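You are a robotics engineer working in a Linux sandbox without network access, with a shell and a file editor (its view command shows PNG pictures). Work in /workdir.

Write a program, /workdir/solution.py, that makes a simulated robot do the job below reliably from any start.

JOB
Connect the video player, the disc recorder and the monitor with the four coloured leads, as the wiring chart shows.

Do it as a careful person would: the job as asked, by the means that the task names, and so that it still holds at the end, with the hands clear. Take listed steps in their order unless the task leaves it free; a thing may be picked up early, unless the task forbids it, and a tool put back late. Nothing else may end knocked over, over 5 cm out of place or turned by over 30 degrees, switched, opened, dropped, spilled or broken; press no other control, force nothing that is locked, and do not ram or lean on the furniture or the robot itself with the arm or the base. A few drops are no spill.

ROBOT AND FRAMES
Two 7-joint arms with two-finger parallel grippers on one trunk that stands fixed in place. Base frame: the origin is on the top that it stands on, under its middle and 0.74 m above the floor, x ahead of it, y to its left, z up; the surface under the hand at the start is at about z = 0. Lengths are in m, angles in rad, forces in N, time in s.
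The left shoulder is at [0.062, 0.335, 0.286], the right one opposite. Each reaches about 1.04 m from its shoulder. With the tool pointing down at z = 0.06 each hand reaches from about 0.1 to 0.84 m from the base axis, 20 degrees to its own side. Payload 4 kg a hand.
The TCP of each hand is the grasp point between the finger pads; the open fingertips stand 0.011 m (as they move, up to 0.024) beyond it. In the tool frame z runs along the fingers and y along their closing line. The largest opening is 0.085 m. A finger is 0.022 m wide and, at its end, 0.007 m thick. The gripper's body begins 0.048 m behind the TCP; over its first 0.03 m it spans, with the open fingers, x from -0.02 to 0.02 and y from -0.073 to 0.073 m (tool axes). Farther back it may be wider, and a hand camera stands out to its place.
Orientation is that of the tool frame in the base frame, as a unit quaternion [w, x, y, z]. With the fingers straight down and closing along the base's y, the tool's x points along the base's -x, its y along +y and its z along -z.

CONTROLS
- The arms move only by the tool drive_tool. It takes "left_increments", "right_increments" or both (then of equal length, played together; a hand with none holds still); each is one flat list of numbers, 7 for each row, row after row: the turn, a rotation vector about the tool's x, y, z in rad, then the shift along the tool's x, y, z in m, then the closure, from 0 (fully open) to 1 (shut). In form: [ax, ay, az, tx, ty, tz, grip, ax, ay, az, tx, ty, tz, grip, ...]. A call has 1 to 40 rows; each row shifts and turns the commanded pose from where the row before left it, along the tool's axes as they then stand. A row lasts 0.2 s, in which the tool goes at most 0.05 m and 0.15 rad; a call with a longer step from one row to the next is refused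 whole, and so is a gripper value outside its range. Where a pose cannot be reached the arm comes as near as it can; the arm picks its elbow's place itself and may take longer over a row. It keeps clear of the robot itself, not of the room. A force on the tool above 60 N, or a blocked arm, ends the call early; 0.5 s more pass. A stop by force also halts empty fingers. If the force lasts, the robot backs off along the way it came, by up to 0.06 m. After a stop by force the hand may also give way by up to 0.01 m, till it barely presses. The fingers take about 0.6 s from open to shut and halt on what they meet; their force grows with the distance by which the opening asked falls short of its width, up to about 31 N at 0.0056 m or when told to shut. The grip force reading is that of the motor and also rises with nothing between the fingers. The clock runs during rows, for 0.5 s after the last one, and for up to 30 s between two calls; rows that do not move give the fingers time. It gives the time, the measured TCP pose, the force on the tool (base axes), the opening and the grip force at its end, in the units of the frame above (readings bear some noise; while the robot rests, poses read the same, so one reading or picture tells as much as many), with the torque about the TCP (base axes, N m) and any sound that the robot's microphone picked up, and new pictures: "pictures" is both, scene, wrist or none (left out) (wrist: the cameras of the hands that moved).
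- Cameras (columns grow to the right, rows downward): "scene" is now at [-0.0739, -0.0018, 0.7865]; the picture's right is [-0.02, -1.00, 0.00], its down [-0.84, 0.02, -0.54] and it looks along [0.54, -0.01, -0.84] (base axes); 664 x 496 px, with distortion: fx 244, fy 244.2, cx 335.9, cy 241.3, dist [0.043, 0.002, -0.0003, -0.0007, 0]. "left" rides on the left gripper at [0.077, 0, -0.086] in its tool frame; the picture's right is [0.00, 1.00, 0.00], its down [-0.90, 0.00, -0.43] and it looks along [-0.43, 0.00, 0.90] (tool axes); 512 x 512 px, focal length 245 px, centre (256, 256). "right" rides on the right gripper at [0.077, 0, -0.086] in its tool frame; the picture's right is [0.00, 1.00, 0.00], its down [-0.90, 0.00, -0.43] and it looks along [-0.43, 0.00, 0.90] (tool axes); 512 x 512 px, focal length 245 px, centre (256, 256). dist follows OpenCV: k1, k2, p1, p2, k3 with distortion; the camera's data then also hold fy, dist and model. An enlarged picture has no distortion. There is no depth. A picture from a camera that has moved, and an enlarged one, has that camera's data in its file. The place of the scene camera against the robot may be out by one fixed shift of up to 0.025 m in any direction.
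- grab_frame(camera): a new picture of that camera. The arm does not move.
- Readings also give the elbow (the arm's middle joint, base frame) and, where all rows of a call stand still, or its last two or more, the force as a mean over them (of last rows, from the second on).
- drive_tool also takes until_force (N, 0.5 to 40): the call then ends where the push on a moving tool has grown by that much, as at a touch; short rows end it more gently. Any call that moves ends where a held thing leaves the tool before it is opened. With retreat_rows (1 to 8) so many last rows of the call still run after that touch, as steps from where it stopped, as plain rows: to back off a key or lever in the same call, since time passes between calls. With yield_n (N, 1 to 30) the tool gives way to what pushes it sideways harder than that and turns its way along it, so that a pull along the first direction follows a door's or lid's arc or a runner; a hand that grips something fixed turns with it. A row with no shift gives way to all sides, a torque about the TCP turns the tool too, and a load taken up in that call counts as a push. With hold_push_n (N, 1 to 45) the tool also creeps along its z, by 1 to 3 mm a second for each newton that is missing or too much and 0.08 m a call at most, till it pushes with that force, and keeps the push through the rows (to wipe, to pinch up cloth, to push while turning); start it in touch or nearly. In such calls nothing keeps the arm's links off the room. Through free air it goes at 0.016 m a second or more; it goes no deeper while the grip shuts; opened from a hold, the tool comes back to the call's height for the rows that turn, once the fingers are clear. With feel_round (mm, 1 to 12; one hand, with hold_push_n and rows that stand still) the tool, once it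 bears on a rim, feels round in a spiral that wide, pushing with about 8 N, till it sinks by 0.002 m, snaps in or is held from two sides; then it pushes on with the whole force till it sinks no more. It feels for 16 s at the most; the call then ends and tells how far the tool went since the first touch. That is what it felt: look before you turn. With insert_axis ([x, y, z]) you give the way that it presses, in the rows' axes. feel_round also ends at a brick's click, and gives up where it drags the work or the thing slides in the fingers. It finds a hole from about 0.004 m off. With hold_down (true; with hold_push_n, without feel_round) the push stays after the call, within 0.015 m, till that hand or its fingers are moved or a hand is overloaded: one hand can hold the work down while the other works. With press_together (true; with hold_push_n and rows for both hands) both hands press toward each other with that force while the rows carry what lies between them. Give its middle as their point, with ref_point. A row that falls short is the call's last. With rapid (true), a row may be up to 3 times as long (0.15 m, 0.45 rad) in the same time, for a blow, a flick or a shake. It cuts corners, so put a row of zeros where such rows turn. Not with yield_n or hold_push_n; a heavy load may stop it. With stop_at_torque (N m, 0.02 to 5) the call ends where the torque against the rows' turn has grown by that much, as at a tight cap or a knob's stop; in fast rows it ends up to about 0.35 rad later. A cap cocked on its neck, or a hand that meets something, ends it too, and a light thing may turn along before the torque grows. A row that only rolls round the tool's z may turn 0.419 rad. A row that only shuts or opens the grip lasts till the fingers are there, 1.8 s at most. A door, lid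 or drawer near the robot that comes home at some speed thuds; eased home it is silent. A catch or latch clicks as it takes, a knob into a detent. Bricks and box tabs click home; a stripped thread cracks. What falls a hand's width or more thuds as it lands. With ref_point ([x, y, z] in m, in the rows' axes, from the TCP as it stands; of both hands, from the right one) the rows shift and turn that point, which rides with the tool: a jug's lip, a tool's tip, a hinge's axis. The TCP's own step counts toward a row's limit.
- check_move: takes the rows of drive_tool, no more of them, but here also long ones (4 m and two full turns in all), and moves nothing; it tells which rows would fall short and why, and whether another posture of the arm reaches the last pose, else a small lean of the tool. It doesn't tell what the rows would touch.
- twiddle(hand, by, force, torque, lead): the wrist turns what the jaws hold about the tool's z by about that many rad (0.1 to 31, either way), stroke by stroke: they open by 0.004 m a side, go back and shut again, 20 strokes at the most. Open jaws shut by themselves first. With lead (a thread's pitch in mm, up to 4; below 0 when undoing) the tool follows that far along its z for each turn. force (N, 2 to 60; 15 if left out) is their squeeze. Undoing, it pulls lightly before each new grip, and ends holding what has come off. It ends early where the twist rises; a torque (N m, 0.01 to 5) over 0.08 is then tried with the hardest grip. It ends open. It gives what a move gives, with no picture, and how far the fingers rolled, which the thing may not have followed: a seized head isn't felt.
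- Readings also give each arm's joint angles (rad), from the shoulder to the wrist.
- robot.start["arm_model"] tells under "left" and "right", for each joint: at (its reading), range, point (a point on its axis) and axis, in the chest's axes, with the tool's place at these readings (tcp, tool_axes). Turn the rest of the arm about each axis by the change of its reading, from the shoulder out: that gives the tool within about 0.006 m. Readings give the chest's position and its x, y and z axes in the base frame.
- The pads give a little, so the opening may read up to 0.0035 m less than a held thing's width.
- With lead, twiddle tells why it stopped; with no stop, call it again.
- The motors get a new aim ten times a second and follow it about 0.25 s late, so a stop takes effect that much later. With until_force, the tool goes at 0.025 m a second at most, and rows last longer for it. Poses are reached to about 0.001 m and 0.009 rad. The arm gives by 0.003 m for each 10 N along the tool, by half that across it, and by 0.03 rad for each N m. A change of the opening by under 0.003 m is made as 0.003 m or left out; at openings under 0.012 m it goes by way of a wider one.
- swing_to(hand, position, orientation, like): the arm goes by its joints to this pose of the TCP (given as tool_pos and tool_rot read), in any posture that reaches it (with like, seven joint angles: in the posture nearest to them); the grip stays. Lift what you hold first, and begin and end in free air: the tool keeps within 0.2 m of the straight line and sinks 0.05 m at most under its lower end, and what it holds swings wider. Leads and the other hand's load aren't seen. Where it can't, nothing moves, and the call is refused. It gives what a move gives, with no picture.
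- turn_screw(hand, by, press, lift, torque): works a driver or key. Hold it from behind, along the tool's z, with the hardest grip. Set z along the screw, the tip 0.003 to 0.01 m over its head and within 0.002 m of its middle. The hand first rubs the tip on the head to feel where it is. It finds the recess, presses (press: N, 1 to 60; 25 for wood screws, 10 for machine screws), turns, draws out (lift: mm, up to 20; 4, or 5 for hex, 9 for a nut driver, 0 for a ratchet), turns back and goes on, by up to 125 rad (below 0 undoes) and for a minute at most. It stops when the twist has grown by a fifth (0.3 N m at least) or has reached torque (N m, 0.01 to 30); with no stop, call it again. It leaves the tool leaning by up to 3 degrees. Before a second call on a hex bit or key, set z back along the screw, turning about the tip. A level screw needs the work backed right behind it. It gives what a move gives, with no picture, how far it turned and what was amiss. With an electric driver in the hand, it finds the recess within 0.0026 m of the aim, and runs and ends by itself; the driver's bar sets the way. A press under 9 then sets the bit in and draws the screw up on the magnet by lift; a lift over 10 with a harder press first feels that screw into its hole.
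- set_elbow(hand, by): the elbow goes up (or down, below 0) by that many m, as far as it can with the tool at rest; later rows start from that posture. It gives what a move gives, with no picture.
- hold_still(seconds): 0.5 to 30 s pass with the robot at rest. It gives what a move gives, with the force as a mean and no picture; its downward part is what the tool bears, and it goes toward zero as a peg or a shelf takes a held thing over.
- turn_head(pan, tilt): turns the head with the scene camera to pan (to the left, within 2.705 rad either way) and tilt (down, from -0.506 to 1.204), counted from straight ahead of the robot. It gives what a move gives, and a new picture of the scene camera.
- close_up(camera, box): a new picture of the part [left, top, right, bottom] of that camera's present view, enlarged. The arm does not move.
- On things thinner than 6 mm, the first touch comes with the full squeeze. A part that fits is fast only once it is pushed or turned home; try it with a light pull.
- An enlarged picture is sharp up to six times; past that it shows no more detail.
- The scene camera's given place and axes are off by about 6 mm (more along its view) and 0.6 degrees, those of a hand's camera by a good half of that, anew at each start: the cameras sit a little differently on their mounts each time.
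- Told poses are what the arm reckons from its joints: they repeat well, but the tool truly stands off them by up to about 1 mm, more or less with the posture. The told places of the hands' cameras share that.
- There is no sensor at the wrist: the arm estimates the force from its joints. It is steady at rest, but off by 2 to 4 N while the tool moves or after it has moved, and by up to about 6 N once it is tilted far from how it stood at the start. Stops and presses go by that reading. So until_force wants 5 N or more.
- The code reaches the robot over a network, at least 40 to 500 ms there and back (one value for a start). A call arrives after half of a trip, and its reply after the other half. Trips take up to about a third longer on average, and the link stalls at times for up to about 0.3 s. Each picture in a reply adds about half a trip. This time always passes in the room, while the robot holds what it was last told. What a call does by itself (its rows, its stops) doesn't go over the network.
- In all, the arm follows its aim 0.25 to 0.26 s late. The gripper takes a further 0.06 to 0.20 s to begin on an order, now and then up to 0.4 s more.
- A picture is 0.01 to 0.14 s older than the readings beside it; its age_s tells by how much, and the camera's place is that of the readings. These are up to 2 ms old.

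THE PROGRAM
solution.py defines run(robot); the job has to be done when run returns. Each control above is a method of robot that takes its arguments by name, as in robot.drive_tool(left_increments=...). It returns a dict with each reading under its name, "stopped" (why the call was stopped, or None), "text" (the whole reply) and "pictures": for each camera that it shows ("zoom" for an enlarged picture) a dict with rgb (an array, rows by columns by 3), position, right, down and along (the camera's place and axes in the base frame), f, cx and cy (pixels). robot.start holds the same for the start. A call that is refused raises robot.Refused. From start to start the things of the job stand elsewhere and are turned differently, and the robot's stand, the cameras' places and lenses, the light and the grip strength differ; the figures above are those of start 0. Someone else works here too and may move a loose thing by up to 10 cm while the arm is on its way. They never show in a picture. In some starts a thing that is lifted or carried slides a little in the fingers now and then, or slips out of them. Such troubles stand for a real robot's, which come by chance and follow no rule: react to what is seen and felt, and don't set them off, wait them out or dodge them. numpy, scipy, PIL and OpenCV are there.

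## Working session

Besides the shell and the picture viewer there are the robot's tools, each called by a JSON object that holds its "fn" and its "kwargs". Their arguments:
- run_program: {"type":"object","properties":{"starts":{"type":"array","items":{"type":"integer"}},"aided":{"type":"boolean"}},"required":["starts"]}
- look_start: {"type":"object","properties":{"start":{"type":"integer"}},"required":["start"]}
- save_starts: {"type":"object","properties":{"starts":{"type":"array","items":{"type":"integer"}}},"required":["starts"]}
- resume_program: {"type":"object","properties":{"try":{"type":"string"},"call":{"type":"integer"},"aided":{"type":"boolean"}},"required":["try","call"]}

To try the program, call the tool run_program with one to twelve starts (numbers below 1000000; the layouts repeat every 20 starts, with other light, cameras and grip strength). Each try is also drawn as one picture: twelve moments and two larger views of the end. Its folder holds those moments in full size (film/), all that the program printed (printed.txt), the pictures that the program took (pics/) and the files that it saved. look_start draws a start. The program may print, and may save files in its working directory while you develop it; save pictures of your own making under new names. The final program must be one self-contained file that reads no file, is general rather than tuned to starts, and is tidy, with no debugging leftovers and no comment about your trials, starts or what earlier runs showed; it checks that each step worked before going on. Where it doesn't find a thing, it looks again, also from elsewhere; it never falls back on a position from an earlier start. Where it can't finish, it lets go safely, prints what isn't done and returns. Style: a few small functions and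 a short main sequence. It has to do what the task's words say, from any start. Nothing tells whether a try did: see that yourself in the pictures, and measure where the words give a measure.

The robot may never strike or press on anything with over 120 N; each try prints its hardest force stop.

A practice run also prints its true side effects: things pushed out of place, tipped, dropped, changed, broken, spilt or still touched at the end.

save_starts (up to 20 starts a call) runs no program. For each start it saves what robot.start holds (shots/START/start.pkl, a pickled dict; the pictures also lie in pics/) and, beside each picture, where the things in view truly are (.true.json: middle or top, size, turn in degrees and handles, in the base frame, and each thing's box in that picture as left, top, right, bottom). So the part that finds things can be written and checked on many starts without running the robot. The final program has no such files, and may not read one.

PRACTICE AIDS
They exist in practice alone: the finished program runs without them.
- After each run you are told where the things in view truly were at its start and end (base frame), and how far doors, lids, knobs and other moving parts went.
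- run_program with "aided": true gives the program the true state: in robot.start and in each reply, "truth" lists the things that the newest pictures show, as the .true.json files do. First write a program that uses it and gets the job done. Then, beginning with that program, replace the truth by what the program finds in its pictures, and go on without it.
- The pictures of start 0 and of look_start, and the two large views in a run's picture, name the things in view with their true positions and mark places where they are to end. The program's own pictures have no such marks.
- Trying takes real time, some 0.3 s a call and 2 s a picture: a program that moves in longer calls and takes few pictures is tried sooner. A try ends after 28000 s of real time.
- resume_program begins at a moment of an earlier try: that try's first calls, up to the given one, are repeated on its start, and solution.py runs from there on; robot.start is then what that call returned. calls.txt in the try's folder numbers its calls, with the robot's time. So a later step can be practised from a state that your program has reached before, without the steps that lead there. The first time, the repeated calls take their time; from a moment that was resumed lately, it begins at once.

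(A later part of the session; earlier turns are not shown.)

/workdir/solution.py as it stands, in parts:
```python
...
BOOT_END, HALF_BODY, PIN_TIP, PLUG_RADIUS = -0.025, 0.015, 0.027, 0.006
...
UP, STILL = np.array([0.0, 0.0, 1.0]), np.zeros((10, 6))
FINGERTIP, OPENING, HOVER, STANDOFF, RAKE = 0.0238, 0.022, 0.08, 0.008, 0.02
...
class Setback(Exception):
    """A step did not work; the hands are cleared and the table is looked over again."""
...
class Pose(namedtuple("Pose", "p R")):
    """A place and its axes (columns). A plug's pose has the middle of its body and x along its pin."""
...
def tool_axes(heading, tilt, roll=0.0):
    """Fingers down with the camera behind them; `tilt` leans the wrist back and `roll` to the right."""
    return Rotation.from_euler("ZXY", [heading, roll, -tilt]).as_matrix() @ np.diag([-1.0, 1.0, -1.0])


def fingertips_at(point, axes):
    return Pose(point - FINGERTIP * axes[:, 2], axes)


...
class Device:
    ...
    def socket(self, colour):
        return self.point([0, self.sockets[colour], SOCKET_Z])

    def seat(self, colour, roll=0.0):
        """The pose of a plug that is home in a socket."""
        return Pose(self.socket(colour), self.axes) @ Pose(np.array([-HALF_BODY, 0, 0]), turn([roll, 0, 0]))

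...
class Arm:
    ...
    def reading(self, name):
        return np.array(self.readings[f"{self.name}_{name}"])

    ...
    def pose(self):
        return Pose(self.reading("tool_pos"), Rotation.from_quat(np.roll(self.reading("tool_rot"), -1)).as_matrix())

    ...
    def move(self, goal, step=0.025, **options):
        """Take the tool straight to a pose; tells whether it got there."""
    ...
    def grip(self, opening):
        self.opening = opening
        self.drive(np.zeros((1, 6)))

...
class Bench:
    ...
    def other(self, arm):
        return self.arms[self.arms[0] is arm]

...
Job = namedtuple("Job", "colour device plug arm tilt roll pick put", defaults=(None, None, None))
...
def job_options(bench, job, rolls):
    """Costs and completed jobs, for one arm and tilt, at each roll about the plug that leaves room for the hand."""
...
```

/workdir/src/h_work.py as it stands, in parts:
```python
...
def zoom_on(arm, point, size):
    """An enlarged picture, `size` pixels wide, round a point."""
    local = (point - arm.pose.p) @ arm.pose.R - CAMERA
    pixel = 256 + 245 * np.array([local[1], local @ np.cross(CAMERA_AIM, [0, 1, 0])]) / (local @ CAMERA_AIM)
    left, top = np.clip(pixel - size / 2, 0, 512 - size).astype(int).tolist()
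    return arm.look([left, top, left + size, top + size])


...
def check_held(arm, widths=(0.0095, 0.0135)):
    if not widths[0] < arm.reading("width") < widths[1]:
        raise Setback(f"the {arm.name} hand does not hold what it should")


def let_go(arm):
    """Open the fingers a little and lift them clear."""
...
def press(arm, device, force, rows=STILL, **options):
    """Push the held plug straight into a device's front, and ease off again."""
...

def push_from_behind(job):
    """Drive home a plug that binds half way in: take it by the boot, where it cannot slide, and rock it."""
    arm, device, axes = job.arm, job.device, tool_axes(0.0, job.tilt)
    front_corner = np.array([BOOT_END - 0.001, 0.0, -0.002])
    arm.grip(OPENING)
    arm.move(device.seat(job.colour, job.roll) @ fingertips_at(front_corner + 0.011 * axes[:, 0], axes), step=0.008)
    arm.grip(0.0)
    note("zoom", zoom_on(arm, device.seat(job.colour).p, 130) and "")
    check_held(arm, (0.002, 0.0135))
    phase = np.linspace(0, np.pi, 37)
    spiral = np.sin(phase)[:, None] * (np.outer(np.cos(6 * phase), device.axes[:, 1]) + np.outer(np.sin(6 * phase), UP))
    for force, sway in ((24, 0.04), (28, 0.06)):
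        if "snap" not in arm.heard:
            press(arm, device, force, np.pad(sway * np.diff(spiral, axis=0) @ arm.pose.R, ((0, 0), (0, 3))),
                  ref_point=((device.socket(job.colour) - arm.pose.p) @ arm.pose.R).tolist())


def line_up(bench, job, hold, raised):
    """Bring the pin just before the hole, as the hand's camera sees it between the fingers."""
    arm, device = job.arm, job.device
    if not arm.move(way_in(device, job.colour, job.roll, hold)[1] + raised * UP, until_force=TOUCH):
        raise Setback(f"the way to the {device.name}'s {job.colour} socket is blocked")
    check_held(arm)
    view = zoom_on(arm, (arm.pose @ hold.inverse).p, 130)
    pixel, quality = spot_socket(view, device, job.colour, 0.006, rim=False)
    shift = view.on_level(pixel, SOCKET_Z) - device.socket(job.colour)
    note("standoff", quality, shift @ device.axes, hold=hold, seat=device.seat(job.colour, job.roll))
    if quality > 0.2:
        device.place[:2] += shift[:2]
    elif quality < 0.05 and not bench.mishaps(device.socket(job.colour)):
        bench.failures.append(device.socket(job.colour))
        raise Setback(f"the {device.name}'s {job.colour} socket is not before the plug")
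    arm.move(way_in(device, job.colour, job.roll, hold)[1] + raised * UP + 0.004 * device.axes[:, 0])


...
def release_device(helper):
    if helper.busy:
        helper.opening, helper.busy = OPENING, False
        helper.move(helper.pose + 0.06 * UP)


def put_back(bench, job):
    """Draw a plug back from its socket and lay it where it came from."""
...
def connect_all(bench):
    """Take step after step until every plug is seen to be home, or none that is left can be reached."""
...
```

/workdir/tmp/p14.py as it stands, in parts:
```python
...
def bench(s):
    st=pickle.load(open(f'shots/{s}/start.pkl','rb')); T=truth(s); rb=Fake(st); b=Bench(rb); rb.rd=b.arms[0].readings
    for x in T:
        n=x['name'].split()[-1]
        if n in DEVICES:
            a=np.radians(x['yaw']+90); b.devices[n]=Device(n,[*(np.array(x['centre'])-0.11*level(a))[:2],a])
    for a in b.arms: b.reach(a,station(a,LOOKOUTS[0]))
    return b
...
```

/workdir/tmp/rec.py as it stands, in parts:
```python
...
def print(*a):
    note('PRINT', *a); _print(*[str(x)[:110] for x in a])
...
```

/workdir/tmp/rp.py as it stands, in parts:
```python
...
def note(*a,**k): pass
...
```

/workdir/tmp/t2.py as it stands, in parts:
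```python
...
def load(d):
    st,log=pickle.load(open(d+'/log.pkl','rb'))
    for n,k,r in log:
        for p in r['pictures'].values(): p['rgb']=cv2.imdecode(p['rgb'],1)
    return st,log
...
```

```bash
cd /workdir; cat src/g_choose.py; cat tmp/v.sh; cat tmp/mkresume.py; cat tmp/rec.py
```

```text
# ---------------------------------------------------------------- choosing what to do next

# A job takes a plug to its socket; `pick` and `put` are the arm's postures at its two ends.
Job = namedtuple("Job", "colour device plug arm tilt roll pick put", defaults=(None, None, None))
# A pinch is a way to set the fingers astride a lead.
Pinch = namedtuple("Pinch", "place heading tilt opening cost")
# A drag carries a pinched lead by a shift and a swivel, through the arm's `postures`.
Drag = namedtuple("Drag", "colour arm pinch shift swivel postures", defaults=(None,))


def looks_like(plug, seated):
    """Whether what seems to be a plug on the table is only the boot of a seated one."""
    return np.linalg.norm((plug.p - seated.p)[:2]) < 0.045 and plug.R[:, 0] @ seated.R[:, 0] > 0.7


def lead_ends(bench, table, colour):
    """The poses of a lead's two plugs, in the order of its devices on the chart; None for one that is not seen."""
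    devices = [bench.devices[name] for name in CHART[colour]]
    ends = [device.seat(colour) if colour in device.filled else None for device in devices]
    found = sorted(table.plugs(colour), key=lambda scored: 0.1 * bench.mishaps(scored[1].p) - scored[0])
    found = [plug for _, plug in found if not any(end and looks_like(plug, end) for end in ends)]
    loose = sorted(found[:ends.count(None)], key=lambda plug: -plug.p[1])
    if len(loose) == 1 and ends == [None, None] and loose[0].R[1, 0] < 0:
        return [None, loose[0]]
    return [end or (loose.pop(0) if loose else None) for end in ends]


def lead_course(first, second):
    """Roughly where a lead will lie between two plugs: a curve of its length that leaves both straight."""
    t = np.linspace(0, 1, 40)[:, None]
    for bulge in np.arange(0.06, 0.3, 0.02):
        knots = [plug.p + (BOOT_END - bulge * inner) * plug.R[:, 0]
                 for plug, inner in ((first, 0), (first, 1), (second, 1), (second, 0))]
        course = np.hstack([(1 - t) ** 3, 3 * t * (1 - t) ** 2, 3 * t ** 2 * (1 - t), t ** 3]) @ knots
        if np.linalg.norm(np.diff(course, axis=0), axis=1).sum() > LEAD_LENGTH:
            break
    return np.vstack([first.p, course])


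def grasp_of(plug, tilt):
    """The tool pose that takes a lying plug by the rear of its body."""
    return pinch_at(plug.p - 0.003 * plug.R[:, 0], plug.heading, tilt) + 0.001 * UP


def pinch_at(place, heading, tilt):
    """The tool pose in which the shut fingertips just reach the table at a place."""
    return fingertips_at(np.array([*place[:2], 0.011 * np.sin(tilt)]), tool_axes(heading, tilt))


def way_in(device, colour, roll, hold):
    """Tool poses that bring a plug home: waiting above and before the socket, just short of it, and seated."""
    seated = device.seat(colour, roll) @ hold
    short = seated + (HALF_BODY - PIN_TIP - STANDOFF) * device.axes[:, 0]
    return [short + device.axes @ [-0.03, 0, 0.05], short, seated]


def anchor_of(bench, colour):
    """Where a lead leaves its seated plug; None if both plugs are loose."""
    seats = [device.seat(colour) for device in bench.devices.values() if colour in device.filled]
    return seats[0].p + BOOT_END * seats[0].R[:, 0] if seats else None


def job_options(bench, job, rolls):
    """Costs and completed jobs, for one arm and tilt, at each roll about the plug that leaves room for the hand."""
    grasp, device, options = grasp_of(job.plug, job.tilt), job.device, []
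    ways = {roll: way_in(device, job.colour, roll, job.plug.inverse @ grasp) for roll in rolls}
    ways = {roll: poses for roll, poses in ways.items()
            if hand_room(poses[-1] + 0.005 * device.axes[:, 0], bench.devices) > 0.002}
    if not ways or hand_room(grasp, bench.devices) < 0.004:
        return []
    pick_cost, picks = postures_for(job.arm, [grasp + HOVER * UP, grasp], bench.devices)
    pick_cost += travel([job.arm.joints], picks[:, 0])[0]
    for roll in ways if len(picks) else ():
        put_cost, puts = postures_for(job.arm, ways[roll], bench.devices)
        if len(puts):
            cost = pick_cost[:, None] + put_cost + 2 * travel(picks[:, 0], puts[:, 0]) + abs(roll) + 2 * job.tilt
            pick, put = np.unravel_index(np.argmin(cost), cost.shape)
            options.append((cost[pick, put], job._replace(roll=roll, pick=picks[pick], put=puts[put])))
    return options


def plan_job(bench, plug, colour, device):
    """The easiest way for either arm to take a plug to its socket, or None."""
    for rolls in ((0.0, 0.25, -0.25), (0.5, -0.5, 0.7, -0.7, -0.9)):
        options = [option for arm, tilt in product(bench.arms, (0.2, 0.33, 0.45))
                   for option in job_options(bench, Job(colour, device, plug, arm, tilt), rolls)]
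        for _, job in sorted(options, key=lambda option: option[0])[:5]:
            if route(job.arm, job.pick[0], job.put[0], bench.devices, None, anchor_of(bench, colour)):
                note("job", colour, device.name, job.arm.name, _, job.tilt, job.roll, plug.p[:2], np.degrees(plug.heading), round(np.abs(job.pick[0] - job.put[0]).max(), 1))
                return job
    return None


def pinches_on(bench, table, colour, headings, tilts, margin):
    """Each way to take hold of a lead alone; tight ones, and those askew of the lead, cost more."""
    points = table.points[colour]
    points = points[np.unique(np.round(points / (6 * table.step)), axis=0, return_index=True)[1]]
    for point, heading in product(points, headings):
        place, opening = table.astride(colour, np.append(point, 0), heading) or (None, None)
        free = table.finger_room(colour, place, heading, opening) if opening else -1
        for tilt in tilts if free > margin else ():
            room = hand_room(pinch_at(place, heading, tilt), bench.devices, opening)
            cost = 20 * opening + np.exp(-room / 0.005) + np.exp(-free / 0.008) + bench.mishaps(place)
            if room > margin:
                yield Pinch(place, heading, tilt, opening, cost)


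def pinches_for(bench, table, colour, plug):
    """The best few pinches for moving a plug: near it, but not on its nose, which slips out of the fingers."""
    def cost(pinch):
        offset = (pinch.place - plug.p) @ plug.R[:, :2]
        distance = np.linalg.norm(offset)
        on_nose = max(0, offset[0] - 0.002) if distance < 0.04 else 0
        leaning_on_lead = pinch.tilt > 0.2 and distance > 0.012
        return pinch.cost + 10 * distance + 100 * on_nose + 0.5 * leaning_on_lead

    pinches = pinches_on(bench, table, colour, np.arange(-np.pi, np.pi, np.pi / 12), (0.15, 0.35), 0.003)
    unlike = {}
    for pinch in sorted(pinches, key=cost):
        unlike.setdefault((*np.round(pinch.place / 0.02), round(pinch.heading / 0.5)), pinch)
    return list(unlike.values())[:30]


def drops_for(bench, table, colour, plug, pinch, slack):
    """Shifts and turns of a pinched lead that leave its plug in the open, with the plug's pose, the best first.

    A plug close to the fingers moves and turns with them; one further off only trails behind.
    """
    place = pinch.place
    heading = pinch.heading + np.pi * (level(pinch.heading) @ (plug.p + 0.02 * plug.R[:, 0] - place) < 0)
    trailing = np.linalg.norm(plug.p - place) > 0.05
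    reach = np.linalg.norm(plug.p - place) if trailing else level(heading) @ (plug.p - place)
    steps, anchor, options = np.arange(-0.12, 0.13, 0.03), anchor_of(bench, colour), []
    for x, y, swivel in product(steps, steps, (0.0,) if trailing else (-0.7, 0.0, 0.7)):
        goal = place + [x, y, 0]
        trail = plug.p - goal
        bearing = np.arctan2(trail[1], trail[0]) if trailing else heading + swivel
        moved = Pose(goal + reach * level(bearing), turn(bearing * UP))
        gain = np.linalg.norm(trail) - reach if trailing else np.linalg.norm(moved.p - plug.p)
        taut = anchor is not None and np.linalg.norm(goal - anchor) > max(
            slack - abs(reach), np.linalg.norm(place - anchor) - 0.01)
        if gain < 0.04 or taut or not table.surrounds(goal):
            continue
        room = min(table.finger_room(colour, moved.p, bearing), hand_room(grasp_of(moved, 0.3), bench.devices),
                   table.finger_room(colour, goal, heading + swivel) + 0.02)
        astray = max(0, 0.2 - moved.p[0]) + max(0, abs(moved.p[1]) - 0.36)
        options.append((4 * np.hypot(x, y) + 0.3 * abs(swivel) - 40 * min(room, 0.04) + 15 * astray
                        + max(0, -moved.R[0, 0]) + bench.mishaps(moved.p), goal - place, swivel, moved))
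    return [option[1:] for option in sorted(options, key=lambda option: option[0])]


def drag_poses(drag):
    """Tool poses of a drag: above the lead, on it, lifted, carried over, set down and above it again."""
    place, heading, tilt = drag.pinch[:3]
    take = pinch_at(place, heading, tilt)
    leave = pinch_at(place + drag.shift, heading + drag.swivel, tilt) + 0.003 * UP
    return [take + HOVER * UP, take, take + 0.05 * UP, leave + 0.05 * UP, leave, leave + HOVER * UP]


def plan_drag(bench, table, colour, plug, device=None):
    """A way to pull an awkward plug out to where an arm can take it to its device, or None.

    Without a device the plug's pose is only a guess, and the lead is not pulled away from its seated end.
    """
    jobs, slack = {}, LEAD_LENGTH - 0.04 if device else 0.0

    def workable(drop):
        cell = (*np.round(drop[2].p / 0.05), round(drop[2].heading / 0.7))
        if cell not in jobs and device and len(jobs) < 40:
            jobs[cell] = plan_job(bench, drop[2], colour, device)
        return jobs.get(cell)

    for pinch in pinches_for(bench, table, colour, plug):
        options, drops = [], drops_for(bench, table, colour, plug, pinch, slack)
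        for (shift, swivel, _), arm in product(list(islice(filter(workable, drops), 3)) or drops[:3], bench.arms):
            drag = Drag(colour, arm, pinch, shift, swivel)
            if min(hand_room(pose, bench.devices) for pose in drag_poses(drag)) > 0.002:
                cost, postures = postures_for(arm, drag_poses(drag), bench.devices)
                cost += travel([arm.joints], postures[:, 0])[0] + 0.3 * len(options)
                options += [(cost[index], drag._replace(postures=postures[index])) for index in np.argsort(cost)[:1]]
        for _, drag in sorted(options, key=lambda option: option[0]):
            if route(drag.arm, drag.arm.joints, drag.postures[0], bench.devices, None):
                note("drag", colour, drag.arm.name, _, "plug", plug.p[:2], np.degrees(plug.heading), "at", pinch.place[:2], np.degrees(pinch.heading), pinch.tilt, drag.shift[:2], drag.swivel)
                return drag
    return None


def next_step(bench, table):
    """The next plug to push home, or else the next one to drag into the open; None if none can be reached."""
    ends = {colour: dict(zip(CHART[colour], lead_ends(bench, table, colour))) for colour in CHART}
    loose = [(ends[c][device.name], c, device) for c, device in bench.open_sockets() if ends[c][device.name]]

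    def rank(plug, colour, device):
        far_end = [end for name, end in ends[colour].items() if name != device.name][0]
        course = lead_course(device.seat(colour), far_end or plug)[:, :2]
        buries = sum(cdist(course, [other.p[:2]]).min() < 0.04 for other, c, _ in loose if c != colour)
        covered = table.plug_room(colour, plug) < 0.001 or bench.mishaps(plug.p) > 1
        return 3 * covered + buries + 0.7 * bench.tries[colour, device.name]

    note("rank", *[f"{c[0]}{d.name[0]}:{rank(p, c, d):.1f}" for p, c, d in loose])
    for plug, colour, device in sorted(loose, key=lambda entry: rank(*entry)):
        if bench.tries[colour, device.name] < MOST_TRIES:
            step = bench.mishaps(plug.p) < 2 and plan_job(bench, plug, colour, device)
            step = step or plan_drag(bench, table, colour, plug, device)
            if step:
                bench.tries[colour, device.name] += 1
                return step
            note("stuck", colour, device.name, plug.p, np.degrees(plug.heading))
    return None


def step_for_unseen(bench, table):
    """A drag for a lead whose loose plug is hidden: it is taken far from its other plug."""
    for colour, device in bench.open_sockets():
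        ends, points = lead_ends(bench, table, colour), np.insert(table.points[colour], 2, PLUG_RADIUS, 1)
        if None in ends and len(points) and bench.tries[colour, device.name] < MOST_TRIES:
            known = (ends[0] or ends[1] or Pose(np.median(points, 0), None)).p
            spans = np.linalg.norm(points - known, axis=1)
            away = points[np.argmax(spans * (spans < LEAD_LENGTH + 0.05))] - known
            drag = plan_drag(bench, table, colour, Pose(known + away, turn(np.arctan2(away[1], away[0]) * UP)))
            if drag:
                bench.tries[colour, device.name] += 1
                return drag
    return None


#!/bin/bash
# v.sh RUN from to
awk -v a=${2:-0} -v b=${3:-9999} '$1>=a && $1<=b' runs/$1/notes.txt | grep -v -E "brace|down |hold$|depth|rank|gripped|dragged|pinch" | awk '!(/follow/ && $NF<0.003 && $(NF-1)>0)' | awk '{k=$1; if (/ job /) {job=$0; next} if (job!="" && !/ drag /) print job; job=""; print}' | cut -c1-${4:-150}
"""mkresume.py RUN call: append a footer that goes on from that moment with the bench as it was known then"""
exec(open('tmp/rp.py').read())
run,n=sys.argv[1],int(sys.argv[2])
for b,name,kw,r in walk(run,n): pass
open('solution.py','a').write(f'''

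def _run(robot):
    bench = Bench(robot)
    for name, (place, filled) in { {k:(d.place.tolist(),sorted(d.filled)) for k,d in b.devices.items()} }.items():
        bench.devices[name] = Device(name, place); bench.devices[name].filled = set(filled)
    for arm, mount in zip(bench.arms, {[a.mount.tolist() for a in b.arms]}): arm.mount[:] = mount
    connect_all(bench)
    print("open:", [(c, d.name) for c, d in bench.open_sockets()])
''')


# ---- development recorder ----
import pickle as _pk, time as _time
_run = run
_state = {}
def _fmt(x):
    if isinstance(x, np.ndarray) and x.ndim == 0: x = x.item()
    if isinstance(x, dict): return '{' + ' '.join(f'{k}:{_fmt(v)}' for k, v in x.items()) + '}'
    if isinstance(x, (list, tuple, np.ndarray)): return '[' + ' '.join(_fmt(v) for v in x) + ']'
    if isinstance(x, (float, np.floating)): return ('%.4f' % x) if abs(x) < 0.1 else ('%.3f' % x if abs(x) < 10 else '%.0f' % x)
    return str(x)
def note(*a, **k):
    if a[0] in ("x", "zoom"): return
    try: _note(*a, **k)
    except Exception as e: _state['f'].write('note failed %r\n' % (e,))
def _note(*a, **k):
    r = _state['rec']
    _state['f'].write('%4d t=%5.1f ' % (r.n, r.t) + ' '.join(_fmt(x) for x in a) + '\n'); _state['f'].flush()
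    r.log.append(('note', dict(args=[str(x) if isinstance(x, Exception) else x for x in a], **{q: (tuple(v) if isinstance(v, Pose) else v) for q, v in k.items()}), {'pictures': {}}))
_print = print
def print(*a):
    note('PRINT', *a); _print(*[str(x)[:110] for x in a])
class _Rec:
    def __init__(s, robot):
        s._r = robot; s.start = robot.start; s.Refused = robot.Refused; s.log = []; s.n = 0; s.t = 0
    def __getattr__(s, name):
        f = getattr(s._r, name)
        def g(**kw):
            s.n += 1
            try:
                rep = f(**kw)
            except s.Refused as e:
                note('   [refused]', name, str(e)[:300]); raise
            s.t = rep.get('time_s', s.t)
            r = dict(rep); r.pop('text', None); r['n'] = s.n
            r['pictures'] = {k: {**v, 'rgb': cv2.imencode('.png', v['rgb'])[1]} for k, v in (rep.get('pictures') or {}).items()}
            s.log.append((name, kw, r))
            if (rep.get('stopped') or rep.get('heard')) and not (rep.get('heard') in (None,'snap') and 'it sank' in str(rep.get('stopped'))): note('   [%s]' % name, str(rep.get('stopped'))[:150], '| heard', rep.get('heard'))
            return rep
        return g
def run(robot):
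    r = _state['rec'] = _Rec(robot); _state['f'] = open('notes.txt', 'w'); t = _time.time()
    try: _run(r)
    finally:
        note('END real %.0f s, cpu %.0f s' % (_time.time() - t, _time.process_time()))
        _pk.dump((robot.start, r.log), open('log.pkl', 'wb'))
```

```bash
cd /workdir; grep -n -i "setback\|not done\|depth\|push\|hover" runs/043_start267/printed.txt | cut -c1-200 | head -80
```

```text
1:Setback: there is no room for the fingers at the white plug
2:Setback: the white lead cannot be carried that way
3:Setback: there is no room for the fingers at the white plug
4:Setback: the white plug did not click into the recorder
5:Setback: the white lead cannot be taken alone here
6:Not done: the white plug is not in the recorder.
```

```bash
cd /workdir; grep -n "did not click" runs/043_start267/notes.txt; n=$(grep "did not click" runs/043_start267/notes.txt | awk '{print $1}'); awk -v a=$((n-45)) '$1>=a' runs/043_start267/notes.txt | cut -c1-220 | head -90
```

```text
210: 409 t=868.6 PRINT Setback: the white plug did not click into the recorder
 365 t=779.1 after nudge 
 366 t=780.7 PRINT Setback: there is no room for the fingers at the white plug
 370 t=786.2 follow recorder 2 0.0013
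 374 t=791.7 follow recorder 0 0.0000
 378 t=798.4 follow recorder 2 0.0010
 378 t=798.4 rank wr:6.5
 378 t=798.4 job white recorder right -2.336 0.200 0.0000 [0.390 -0.0635] -62 0.600
 380 t=804.4 hover [0.387 -0.0634] -55 0.0046
 382 t=809.7 down [0.0000 -0.0003 0.0002] [0.300 0.500 1.000]
 383 t=810.8 gripped 0.0120
 383 t=810.8 hold
 386 t=815.7 creep 0.112 0.0018 [1.500 -2.200 0.800]
 388 t=818.8 creep 0.0634 0.0010 [1.100 -0.200 0.500]
 393 t=832.1 brace [0.595 -0.0183 0.133] [0.0000 0.0001 0.0007] [-8.700 6.500 26] None
 395 t=835.1 standoff 0.632 [0.0008 0.0002 0.0000]
 397 t=839.6 push None [0.0059 -0.0004 0.0024] [-9.710 -1.780 4.360]
 397 t=839.6 depth -0.0052 [-0.0002 -0.0031]
 403 t=851.9 push None None [2.320 0.540 0.460]
 405 t=862.6 push None None [-4.640 0.130 4.700]
 406 t=864.5    [drive_tool] stopped in row 7 (right hand): the held thing left the tool; the commanded pose is now the measured one | heard None
 409 t=868.6 PRINT Setback: the white plug did not click into the recorder
 413 t=876.0 follow recorder 1 0.0014
 417 t=881.5 follow recorder 0 0.0000
 421 t=888.5 follow recorder 1 0.0008
 421 t=888.5 rank
 423 t=888.5 follow recorder 0 0.0000
 427 t=897.1 follow recorder 1 0.0014
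 431 t=902.4 follow recorder 0 0.0000
 431 t=902.4 rank
 431 t=902.4 drag white left 1.295 plug [0.114 0.483] 136 at [0.112 0.474] -90 0.350 [0.120 -0.0600] 0.0000
 433 t=911.1 PRINT Setback: the white lead cannot be taken alone here
 437 t=919.7 follow recorder 1 0.0014
 441 t=924.8 follow recorder 0 0.0000
 445 t=932.1 follow recorder 1 0.0008
 445 t=932.1 rank
 447 t=932.1 follow recorder 0 0.0000
 451 t=940.7 follow recorder 1 0.0014
 455 t=945.9 follow recorder 0 0.0000
 455 t=945.9 rank
 455 t=945.9 rank
 455 t=945.9 PRINT Not done: the white plug is not in the recorder.
 455 t=945.9 END real 1896 s, cpu 101 s
```

```bash
cd /workdir; grep -n "did not click" runs/*/notes.txt | cut -c1-160 | tail -30; cat tmp/mp2.py; cat tmp/calls.py
```

```text
runs/027_start20/notes.txt:229: 456 t=840.3 PRINT Setback: the yellow plug did not click into the player
runs/028_start49/notes.txt:94: 213 t=430.7 PRINT Setback: the blue plug did not click into the monitor
runs/028_start53/notes.txt:186: 321 t=819.9 PRINT Setback: the blue plug did not click into the monitor
runs/043_start210/notes.txt:23:  63 t=143.1 PRINT Setback: the red plug did not click into the player
runs/043_start267/notes.txt:210: 409 t=868.6 PRINT Setback: the white plug did not click into the recorder
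"""mp2.py run n,n [size] -> tmp/o.png; top part of far pictures"""
import sys,pickle,cv2,numpy as np
ims=[]; run=sys.argv[1]; ns=[int(x) for x in sys.argv[2].split(',')]; k=int(sys.argv[3]) if len(sys.argv)>3 else 3
st,log=pickle.load(open(f'runs/{run}/log.pkl','rb'))
for name,kw,r in log:
    if name!='note' and r['n'] in ns and r['pictures']:
        im=cv2.imdecode(list(r['pictures'].values())[0]['rgb'],1)[...,::-1].copy()
        im=im[:340] if name=='grab_frame' else cv2.resize(im,(340,340),interpolation=cv2.INTER_AREA)
        if im.shape[1]<512: im=np.pad(im,((0,0),(0,512-im.shape[1]),(0,0)))
        cv2.putText(im,f"{r['n']} {kw['camera']}",(5,330),0,0.6,(0,255,0),2); ims.append(im)
while len(ims)%k: ims.append(ims[0]*0)
cv2.imwrite('tmp/o.png',np.vstack([np.hstack(ims[i:i+k]) for i in range(0,len(ims),k)]))
import sys,pickle
import numpy as np
np.set_printoptions(linewidth=200,suppress=True,precision=3)
d,a,b=sys.argv[1],int(sys.argv[2]),int(sys.argv[3])
st,log=pickle.load(open(f'runs/{d}/log.pkl','rb'))
for name,kw,r in log:
    if name!='note' and a<=r['n']<=b:
        if r['pictures']: print(r['n'],name,kw.get('camera')); continue
        h='left' if ('left_increments' in kw or kw.get('hand')=='left') else 'right'
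        print(r['n'],name[:5],h[0],r['time_s'],np.array(r[h+'_tool_pos']),r[h+'_contact_force'],r[h+'_width'],r.get('heard') or '',str(r['stopped'] or '')[:60])
```

```bash
cd /workdir; python tmp/calls.py 043_start267 380 412; python tmp/mp2.py 043_start267 380,384,389,395,398,402,412,413,416,417,420,421 3; sed -n 10,40p runs/043_start210/notes.txt | cut -c1-200
```

```text
380 close_up right
381 drive r 808.2 [ 0.383 -0.057  0.047] [2.2, -0.3, 1.7] 0.0221  
382 drive r 809.7 [ 0.383 -0.057  0.027] [2.5, 0.2, 2.7] 0.0221  
383 drive r 810.8 [ 0.382 -0.057  0.026] [2.4, 0.5, 2.9] 0.012  
384 close_up right
385 drive r 813.3 [ 0.383 -0.059  0.105] [-0.1, -1.7, 0.6] 0.012  
386 drive r 815.7 [ 0.387 -0.051  0.103] [1.5, -2.2, 0.8] 0.012  
387 swing r 817.0 [ 0.388 -0.052  0.102] [3.1, -0.6, -0.1] 0.012  
388 drive r 818.8 [ 0.392 -0.028  0.113] [1.1, -0.2, 0.5] 0.012  
389 close_up right
390 swing l 823.4 [0.405 0.188 0.32 ] [-2.9, -0.2, -0.4] 0.0221  
391 swing l 827.0 [ 0.595 -0.018  0.182] [-1.6, 1.3, -0.2] 0.0221  
392 drive l 829.4 [ 0.595 -0.018  0.139] [-1.0, -0.8, -1.1] 0.0  
393 drive l 832.1 [ 0.595 -0.018  0.134] [-8.7, 6.5, 26.2] 0.0  
394 drive r 835.1 [ 0.421 -0.028  0.062] [-0.2, -1.0, 2.1] 0.012  
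395 close_up right
396 drive r 836.3 [ 0.426 -0.026  0.062] [0.8, 0.0, 0.6] 0.012  
397 drive r 839.6 [ 0.437 -0.026  0.066] [0.1, 0.5, 2.1] 0.012  stopped in row 10 (right hand): it sank and bears again, or 
398 close_up right
399 drive r 841.2 [ 0.437 -0.026  0.066] [1.1, 0.7, 2.3] 0.0221  
400 drive r 842.7 [ 0.409 -0.027  0.061] [2.4, 0.4, 0.5] 0.0216  
401 drive r 843.8 [ 0.409 -0.027  0.061] [2.4, 0.5, 0.5] 0.0067  
402 close_up right
403 drive r 851.9 [ 0.416 -0.025  0.062] [-23.6, -3.2, 9.9] 0.0  
404 drive r 854.6 [ 0.415 -0.026  0.063] [-2.5, 0.0, 4.9] 0.0  
405 drive r 862.6 [ 0.416 -0.026  0.062] [-27.7, -3.1, 13.4] 0.0  
406 drive r 864.5 [ 0.415 -0.026  0.063] [0.4, -1.1, 3.2] 0.0  stopped in row 7 (right hand): the held thing left the tool;
407 drive r 865.8 [ 0.416 -0.026  0.062] [1.2, -0.7, 2.1] 0.0221  
408 drive r 867.3 [ 0.406 -0.028  0.142] [1.9, 0.5, -0.4] 0.0221  
409 drive l 868.6 [ 0.594 -0.018  0.176] [-2.9, 0.9, 0.1] 0.0221  
410 swing r 871.5 [ 0.232 -0.214  0.286] [1.6, 0.0, 2.4] 0.0221  
411 swing l 876.0 [0.232 0.214 0.286] [-1.9, -0.3, -0.1] 0.0221  
412 grab_frame left
  29 t= 68.4 hold
  32 t= 73.3 creep 0.0420 0.0010 [0.500 0.800 0.500]
  33 t= 76.6 creep 0.0999 0.0013 [1.700 1.100 -0.400]
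  34 t= 80.3 creep 0.0381 0.0009 [0.600 0.400 -0.600]
  35 t= 84.7 creep 0.0158 0.0004 [0.100 0.300 -2.100]
  39 t= 95.3 brace [0.540 0.133 0.125] [0.0004 -0.0002 0.0001] [-8.100 3.500 25] None
  41 t= 98.2 standoff 0.462 [0.0006 0.0006 -0.0000]
  43 t=104.1 push None [0.0191 0.0006 0.0028] [-13 -1.340 2.360]
  43 t=104.1 depth 0.0102 [-0.0009 -0.0023]
  49 t=116.1 push None None [0.450 -0.0400 0.460]
  51 t=126.5 push None None [-4.980 -0.270 0.0600]
  56 t=132.8    [refused] swing_to it found no way there; nothing moved
  57 t=132.8    [refused] swing_to it found no way there; nothing moved
  63 t=143.1 PRINT Setback: the red plug did not click into the player
  68 t=153.1 follow player 3 0.0029
  68 t=153.1 follow recorder 6 0.0012
  68 t=153.1 follow monitor 0 0.0000
  72 t=159.0 follow player 3 0.0028
  72 t=159.0 follow recorder 2 0.0010
  72 t=159.0 follow monitor 2 0.0012
  76 t=166.4 follow player 1 0.0029
  76 t=166.4 follow recorder 6 0.0016
  76 t=166.4 follow monitor 0 0.0000
  76 t=166.4 rank rp:0.7 wp:1.0 yp:1.0 yr:3.0 wr:0.0 rr:1.0 bm:2.0 br:1.0
  76 t=166.4 job white recorder right -2.130 0.200 0.0000 [0.372 -0.213] -96 0.800
  78 t=174.1 hover [0.371 -0.213] -97 0.0500
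  80 t=179.0 down [-0.0006 -0.0006 -0.0002] [-0.500 0.300 0.300]
  81 t=180.2 gripped 0.0122
  81 t=180.2 hold
  84 t=184.3 creep 0.0609 0.0005 [0.500 -0.900 -0.500]
  85 t=187.2 creep 0.153 0.0007 [-1.800 0.300 0.0000]
```

View /workdir/tmp/o.png

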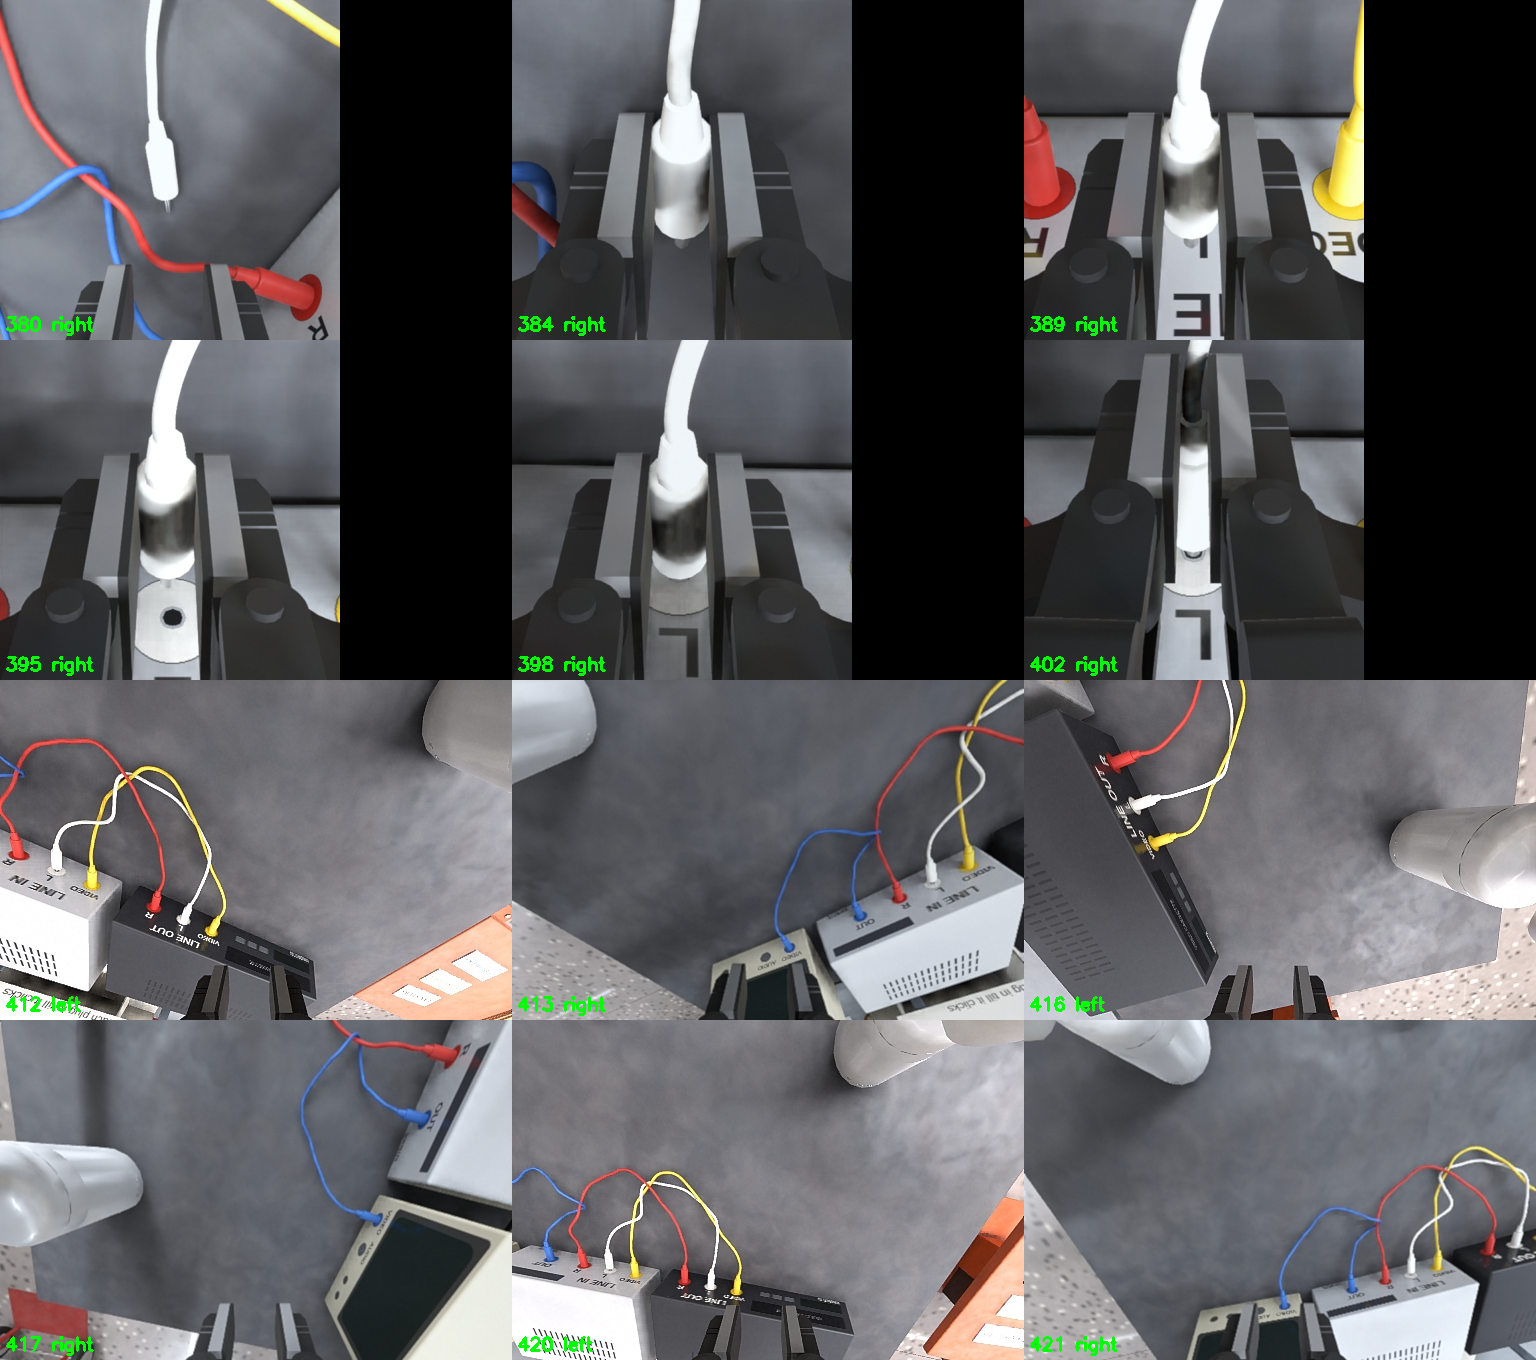

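```bash
cd /workdir; cat > tmp/binds.py <<'E'
import glob,re
tot=0;rows=[]
for f in sorted(glob.glob('runs/0[2-4]*/notes.txt')):
    run=f.split('/')[1]
    if int(run[:3])<27: continue
    L=[l for l in open(f) if re.search(r' push | depth |standoff|Setback',l)]
    i=0
    while i<len(L):
        if 'standoff' in L[i]:
            j=i+1; grp=[]
            while j<len(L) and 'standoff' not in L[j]: grp.append(L[j].strip()); j+=1
            p=[g for g in grp if ' push ' in g]
            if p:
                tot+=1
                if 'snap' not in p[0]:
                    d=[g for g in grp if ' depth ' in g]
                    print(run,p[0][:70],'|',d[0][13:60] if d else '','|',[('snap' if 'snap' in q else '-') for q in p[1:]])
            i=j
        else: i+=1
print(tot)
E
python tmp/binds.py
```

```text
027_start20 444 t=811.1 push None [0.0055 0.0002 0.0009] [-9.450 0.830 -0.610] | epth -0.0043 | ['-', '-']
027_start30 181 t=397.8 push None [0.0171 0.0059 -0.0010] [-12 -2.920 -0.430] | epth 0.0077 | []
027_start30 265 t=586.7 push None [0.0081 0.0148 0.0024] [-9.240 -1.360 0.0200] | epth 0.0009 | []
027_start30 297 t=664.4 push None [0.0039 0.0011 0.0020] [-7.800 -1.970 -0.790] | epth -0.0058 | []
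027_start30 362 t=834.0 push None [0.0020 0.0027 -0.0040] [-8.240 -0.0600 -0.650] | epth 0.0034 | []
027_start30 441 t=1022.1 push None [0.0028 0.0049 -0.0026] [-7.920 2.180 -0.890] | depth 0.0057 | []
027_start30 546 t=1249.8 push None [0.0057 -0.0005 0.0077] [-8.560 0.300 0.760] | depth -0.0002 | []
027_start30 646 t=1481.2 push None [0.0003 0.0040 -0.0017] [-8.160 1.730 0.130] | depth 0.0020 | []
027_start30 706 t=1603.5 push None [0.0066 -0.0007 0.0091] [-9.800 0.520 2.410] | depth 0.0011 | []
027_start30 842 t=1888.6 push None [0.0027 0.0040 -0.0033] [-7.320 -0.380 -1.150] | depth 0.0044 | []
027_start30 890 t=1996.5 push None [0.0190 0.0022 0.0034] [-7.850 -0.390 -0.0300] | depth 0.0200 | []
028_start31 168 t=302.6 push None [0.0122 -0.0078 -0.0014] [-10 8.040 1.420] | epth 0.0036 | ['-', '-']
028_start38 94 t=182.3 push None None [-0.460 -0.510 0.940] | pth -0.0132 | []
028_start40 246 t=469.2 push None [0.0119 -0.0001 0.0002] [-12 -0.700 1.330] | epth -0.0001 | ['-', 'snap']
028_start49 195 t=388.3 push None [0.0185 -0.0005 0.0071] [-11 2.620 2.840] | epth 0.0083 | ['-', '-']
028_start53 301 t=768.3 push None [0.0092 0.0002 0.0008] [-8.930 3.690 3.750] | epth -0.0067 | ['-', '-']
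028_start53 458 t=1154.3 push None [0.0063 -0.0002 0.0071] [-9.720 1.940 2.800] | depth -0.0037 | []
029_start41 271 t=511.6 push None [0.0053 -0.0005 0.0019] [-12 0.930 3.840] | epth -0.0019 | ['snap']
030_start126 186 t=374.8 push None [0.0032 0.0042 0.0002] [-8.570 0.300 -2.030] | epth -0.0114 | []
030_start137 234 t=469.0 push None [0.0093 0.0005 -0.0002] [-14 0.210 2.100] | epth 0.0006 | ['-', '-']
031_start173 199 t=423.3 push None [0.0101 -0.0007 0.0014] [-14 1.200 1.430] | epth 0.0019 | ['snap']
033_start199 249 t=483.4 push None [0.0118 0.0036 0.0002] [-9.950 1.590 -0.710] | epth -0.0021 | ['-', 'snap']
033_start199 282 t=556.6 push None [0.0092 0.0031 0.0020] [-9.480 -0.850 1.840] | epth -0.0086 | []
033_start199 287 t=567.5 push None [0.0103 0.0026 0.0053] [-7.740 -0.610 1.490] | epth -0.0076 | ['snap']
033_start199 317 t=626.1 push None [0.0114 0.0021 0.0010] [-11 -1.180 1.630] | epth -0.0102 | []
033_start199 322 t=645.4 push None [0.0002 -0.0013 0.0006] [-7.260 -0.890 0.760] | epth -0.0211 | []
038_start201 321 t=636.3 push None [0.0071 0.0001 0.0087] [-10 -0.880 1.800] | epth 0.0001 | []
041_start240 311 t=666.5 push None [0.0063 0.0004 0.0031] [-13 -1.520 2.730] | epth -0.0048 [-0.0011 -0.0040] | ['snap']
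041_start246 276 t=540.3 push None [0.0079 -0.0010 0.0018] [-9.370 -1.280 1.740] | epth -0.0042 [0.0010 -0.0012] | ['snap']
041_start249 148 t=342.9 push None [0.0076 0.0001 0.0010] [-9.540 -1.090 0.310] | epth -0.0018 [-0.0008 -0.0013] | ['snap']
043_start210 43 t=104.1 push None [0.0191 0.0006 0.0028] [-13 -1.340 2.360] | pth 0.0102 [-0.0009 -0.0023] | ['-', '-']
043_start267 397 t=839.6 push None [0.0059 -0.0004 0.0024] [-9.710 -1.780 4.360] | epth -0.0052 [-0.0002 -0.0031] | ['-', '-']
043_start293 344 t=701.3 push None [0.0063 0.0004 0.0047] [-9.580 3.270 1.760] | epth -0.0059 [-0.0001 -0.0040] | []
806
```

```bash
cd /workdir; cp -r src tmp/src_043; python - <<'E'
s=open('src/h_work.py').read()
a=s.index('def push_from_behind(job):'); b=s.index('def line_up(')
s=s[:a]+'''def take_anew(job, hold):
    """Take a new hold on a plug that stands in its socket."""
    job.arm.grip(OPENING)
    job.arm.move(job.device.seat(job.colour, job.roll) @ hold, step=0.008)
    job.arm.grip(0.0)
    note("zoom", zoom_on(job.arm, job.device.seat(job.colour).p, 130) and "")
    check_held(job.arm, (0.002, 0.0135))


def push_from_behind(job, hold):
    """Drive home a plug that binds half way in: take it by the boot, where it cannot slide, and rock it.

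    If the fingers come off the boot they take the body again, so that the plug is never left loose in its socket.
    """
    arm, device, axes = job.arm, job.device, tool_axes(0.0, job.tilt)
    take_anew(job, fingertips_at([BOOT_END - 0.001, 0.0, -0.002] + 0.011 * axes[:, 0], axes))
    phase = np.linspace(0, np.pi, 37)
    spiral = np.sin(phase)[:, None] * (np.outer(np.cos(6 * phase), device.axes[:, 1]) + np.outer(np.sin(6 * phase), UP))
    for force, sway in ((24, 0.04), (28, 0.06)):
        press(arm, device, force, np.pad(sway * np.diff(spiral, axis=0) @ arm.pose.R, ((0, 0), (0, 3))),
              ref_point=((device.socket(job.colour) - arm.pose.p) @ arm.pose.R).tolist())
        if "snap" in arm.heard:
            return
        if arm.reading("width") < 0.002:
            take_anew(job, hold + [-0.006, 0.0, 0.0])


'''+s[b:]
s=s.replace("            push_from_behind(job)\n","            push_from_behind(job, hold)\n")
open('src/h_work.py','w').write(s)
E
cat tmp/rp.py; bash build.sh; python tmp/mkresume.py 043_start267 398; python - <<'E'
import pickle,numpy as np
st,log=pickle.load(open('/workdir/runs/043_start267/log.pkl','rb'))
h=[kw for n,kw,r in log if n=='note' and 'hold' in kw][-1]['hold']
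p=[kw for n,kw,r in log if n=='note' and 'plug' in kw][-1]['plug']
s=open('/workdir/solution.py').read()
s=s.replace('''    connect_all(bench)
    print("open:"''',f'''    hold = Pose(np.array({h[0].tolist()}), np.array({h[1].tolist()}))
    plug = Pose(np.array({p[0].tolist()}), np.array({p[1].tolist()}))
    arm = bench.arms[1]
    job = min(job_options(bench, Job("white", bench.devices["recorder"], plug, arm, 0.2), (0.0,)), key=lambda o: o[0])[1]
    for a in bench.arms: a.opening, a.busy = 0.0, True
    try:
        push_from_behind(job, hold)
        if "snap" not in arm.heard: raise Setback("no click")
        job.device.filled.add("white")
    except Setback as e:
        print("Setback", e)
        if arm.opening == 0 and arm.reading("width") > 0.002 and arm.pose.p[2] > 0.045:
            put_back(bench, job)
    finally:
        let_go(arm)
        release_device(bench.other(arm))
    connect_all(bench)
    print("open:"''')
open('/workdir/solution.py','w').write(s)
E
tail -28 solution.py | cut -c1-200; sed -n 395,400p runs/043_start267/calls.txt | cut -c1-150
```

```text
"""replay helper: walk(run) yields (bench, name, kw, reply) with bench state rebuilt from the log"""
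import pickle,sys,time,json,glob,os
exec(''.join(open(f).read() for f in sorted(glob.glob('src/[a-z]_*.py'))))
def note(*a,**k): pass
np.set_printoptions(linewidth=200,suppress=True,precision=3)
class FakeRobot:
    def __init__(s,st): s.start=st
def walk(run,upto=10**9):
    st,log=pickle.load(open(f'runs/{run}/log.pkl','rb'))
    b=Bench(FakeRobot(st)); job=None; b.n=0
    sv=[kw['args'] for name,kw,r in log if name=='note' and kw['args'][0]=='survey']
    if sv:
        b.devices={n:Device(n,p) for n,p in sv[0][4].items()}
        for a,m in zip(b.arms,sv[0][5]): a.mount[:]=m
        import re
        line=[l for l in open(f'runs/{run}/notes.txt') if ' survey ' in l][-1]
        for n,p in re.findall(r'(\w+):\[([^\]]*)\]',line): b.devices[n].place[:]=[float(x) for x in p.split()]
    for name,kw,r in log:
        if name=='note':
            a=kw['args']
            if a[0]=='job': job=(a[1],a[2])
            if a[0]=='push' and a[1] and 'snap' in a[1]: b.devices[job[1]].filled.add(job[0])
        else:
            b.n=r['n']
            if b.n>upto: return
            if r['pictures']:
                a=b.arms[list(SIDES).index(kw['camera'])]; a.white=max(a.white,np.percentile(cv2.imdecode(list(r['pictures'].values())[0]['rgb'],1),99.9))
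            b.arms[0].readings.update({k:v for k,v in r.items() if k!='pictures'})
        yield b,name,kw,r
def view_of(b,kw,r):
    p=dict(list(r['pictures'].values())[0]); p['rgb']=cv2.imdecode(p['rgb'],1)
    h=kw['camera']; a=b.arms[list(SIDES).index(h)]; return View(p,h,a.mount,a.white)
GOOD={f'027_start{s}':10**9 for s in (21,22,23,24,25,26,27,28,32)}
GOOD.update({'027_start20':236,'027_start29':226,'019_start33':10**9,'019_start35':10**9})
COL={'yellow':(0,255,255),'red':(0,0,255),'blue':(255,80,0),'white':(255,255,255)}
def draw(M):
    im=np.clip(sum(M.leads[c][...,None]*np.array(COL[c]) for c in COL)+M.unseen[...,None]*np.array([0,50,0]),0,255).astype(np.uint8)
    return np.ascontiguousarray(im[::-1,::-1])
def tile(ims,k,out='tmp/o.png'):
    ims=list(ims)
    while len(ims)%k: ims.append(ims[0]*0)
    cv2.imwrite(out,np.vstack([np.hstack(ims[i:i+k]) for i in range(0,len(ims),k)]))
    finally:
        note('END real %.0f s, cpu %.0f s' % (_time.time() - t, _time.process_time()))
        _pk.dump((robot.start, r.log), open('log.pkl', 'wb'))


def _run(robot):
    bench = Bench(robot)
    for name, (place, filled) in {'monitor': ([0.469, -0.345, -0.0412], ['blue']), 'recorder': ([0.468, -0.0799, 0.0489], ['blue', 'red', 'yellow']), 'player': ([0.447, 0.26, 0.0353], ['red', 'white',
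        bench.devices[name] = Device(name, place); bench.devices[name].filled = set(filled)
    for arm, mount in zip(bench.arms, [[0.0024799177292706078, -0.0014339475607712561, 0.00028115820592568026, 0.004824660057536474, 0.006198313922395951, -0.0036546622098297898], [0.00064905564097320
    hold = Pose(np.array([-0.008384102322343656, 0.0, 0.020399999999999998]), np.array([[-0.9800665778412417, 0.0, 0.19866933079506124], [0.0, 1.0, 0.0], [-0.19866933079506124, 0.0, -0.980066577841241
    plug = Pose(np.array([0.38704988267578483, -0.06340882250250175, 0.006]), np.array([[0.5671714648709404, 0.8235997386085986, 0.0], [-0.8235997386085986, 0.5671714648709404, 0.0], [0.0, 0.0, 0.9999
    arm = bench.arms[1]
    job = min(job_options(bench, Job("white", bench.devices["recorder"], plug, arm, 0.2), (0.0,)), key=lambda o: o[0])[1]
    for a in bench.arms: a.opening, a.busy = 0.0, True
    try:
        push_from_behind(job, hold)
        if "snap" not in arm.heard: raise Setback("no click")
        job.device.filled.add("white")
    except Setback as e:
        print("Setback", e)
        if arm.opening == 0 and arm.reading("width") > 0.002 and arm.pose.p[2] > 0.045:
            put_back(bench, job)
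    finally:
        let_go(arm)
        release_device(bench.other(arm))
    connect_all(bench)
    print("open:", [(c, d.name) for c, d in bench.open_sockets()])
395 836.3 s drive_tool
396 839.6 s drive_tool
397 839.8 s close_up
398 841.2 s drive_tool
399 842.7 s drive_tool
400 843.8 s drive_tool
```

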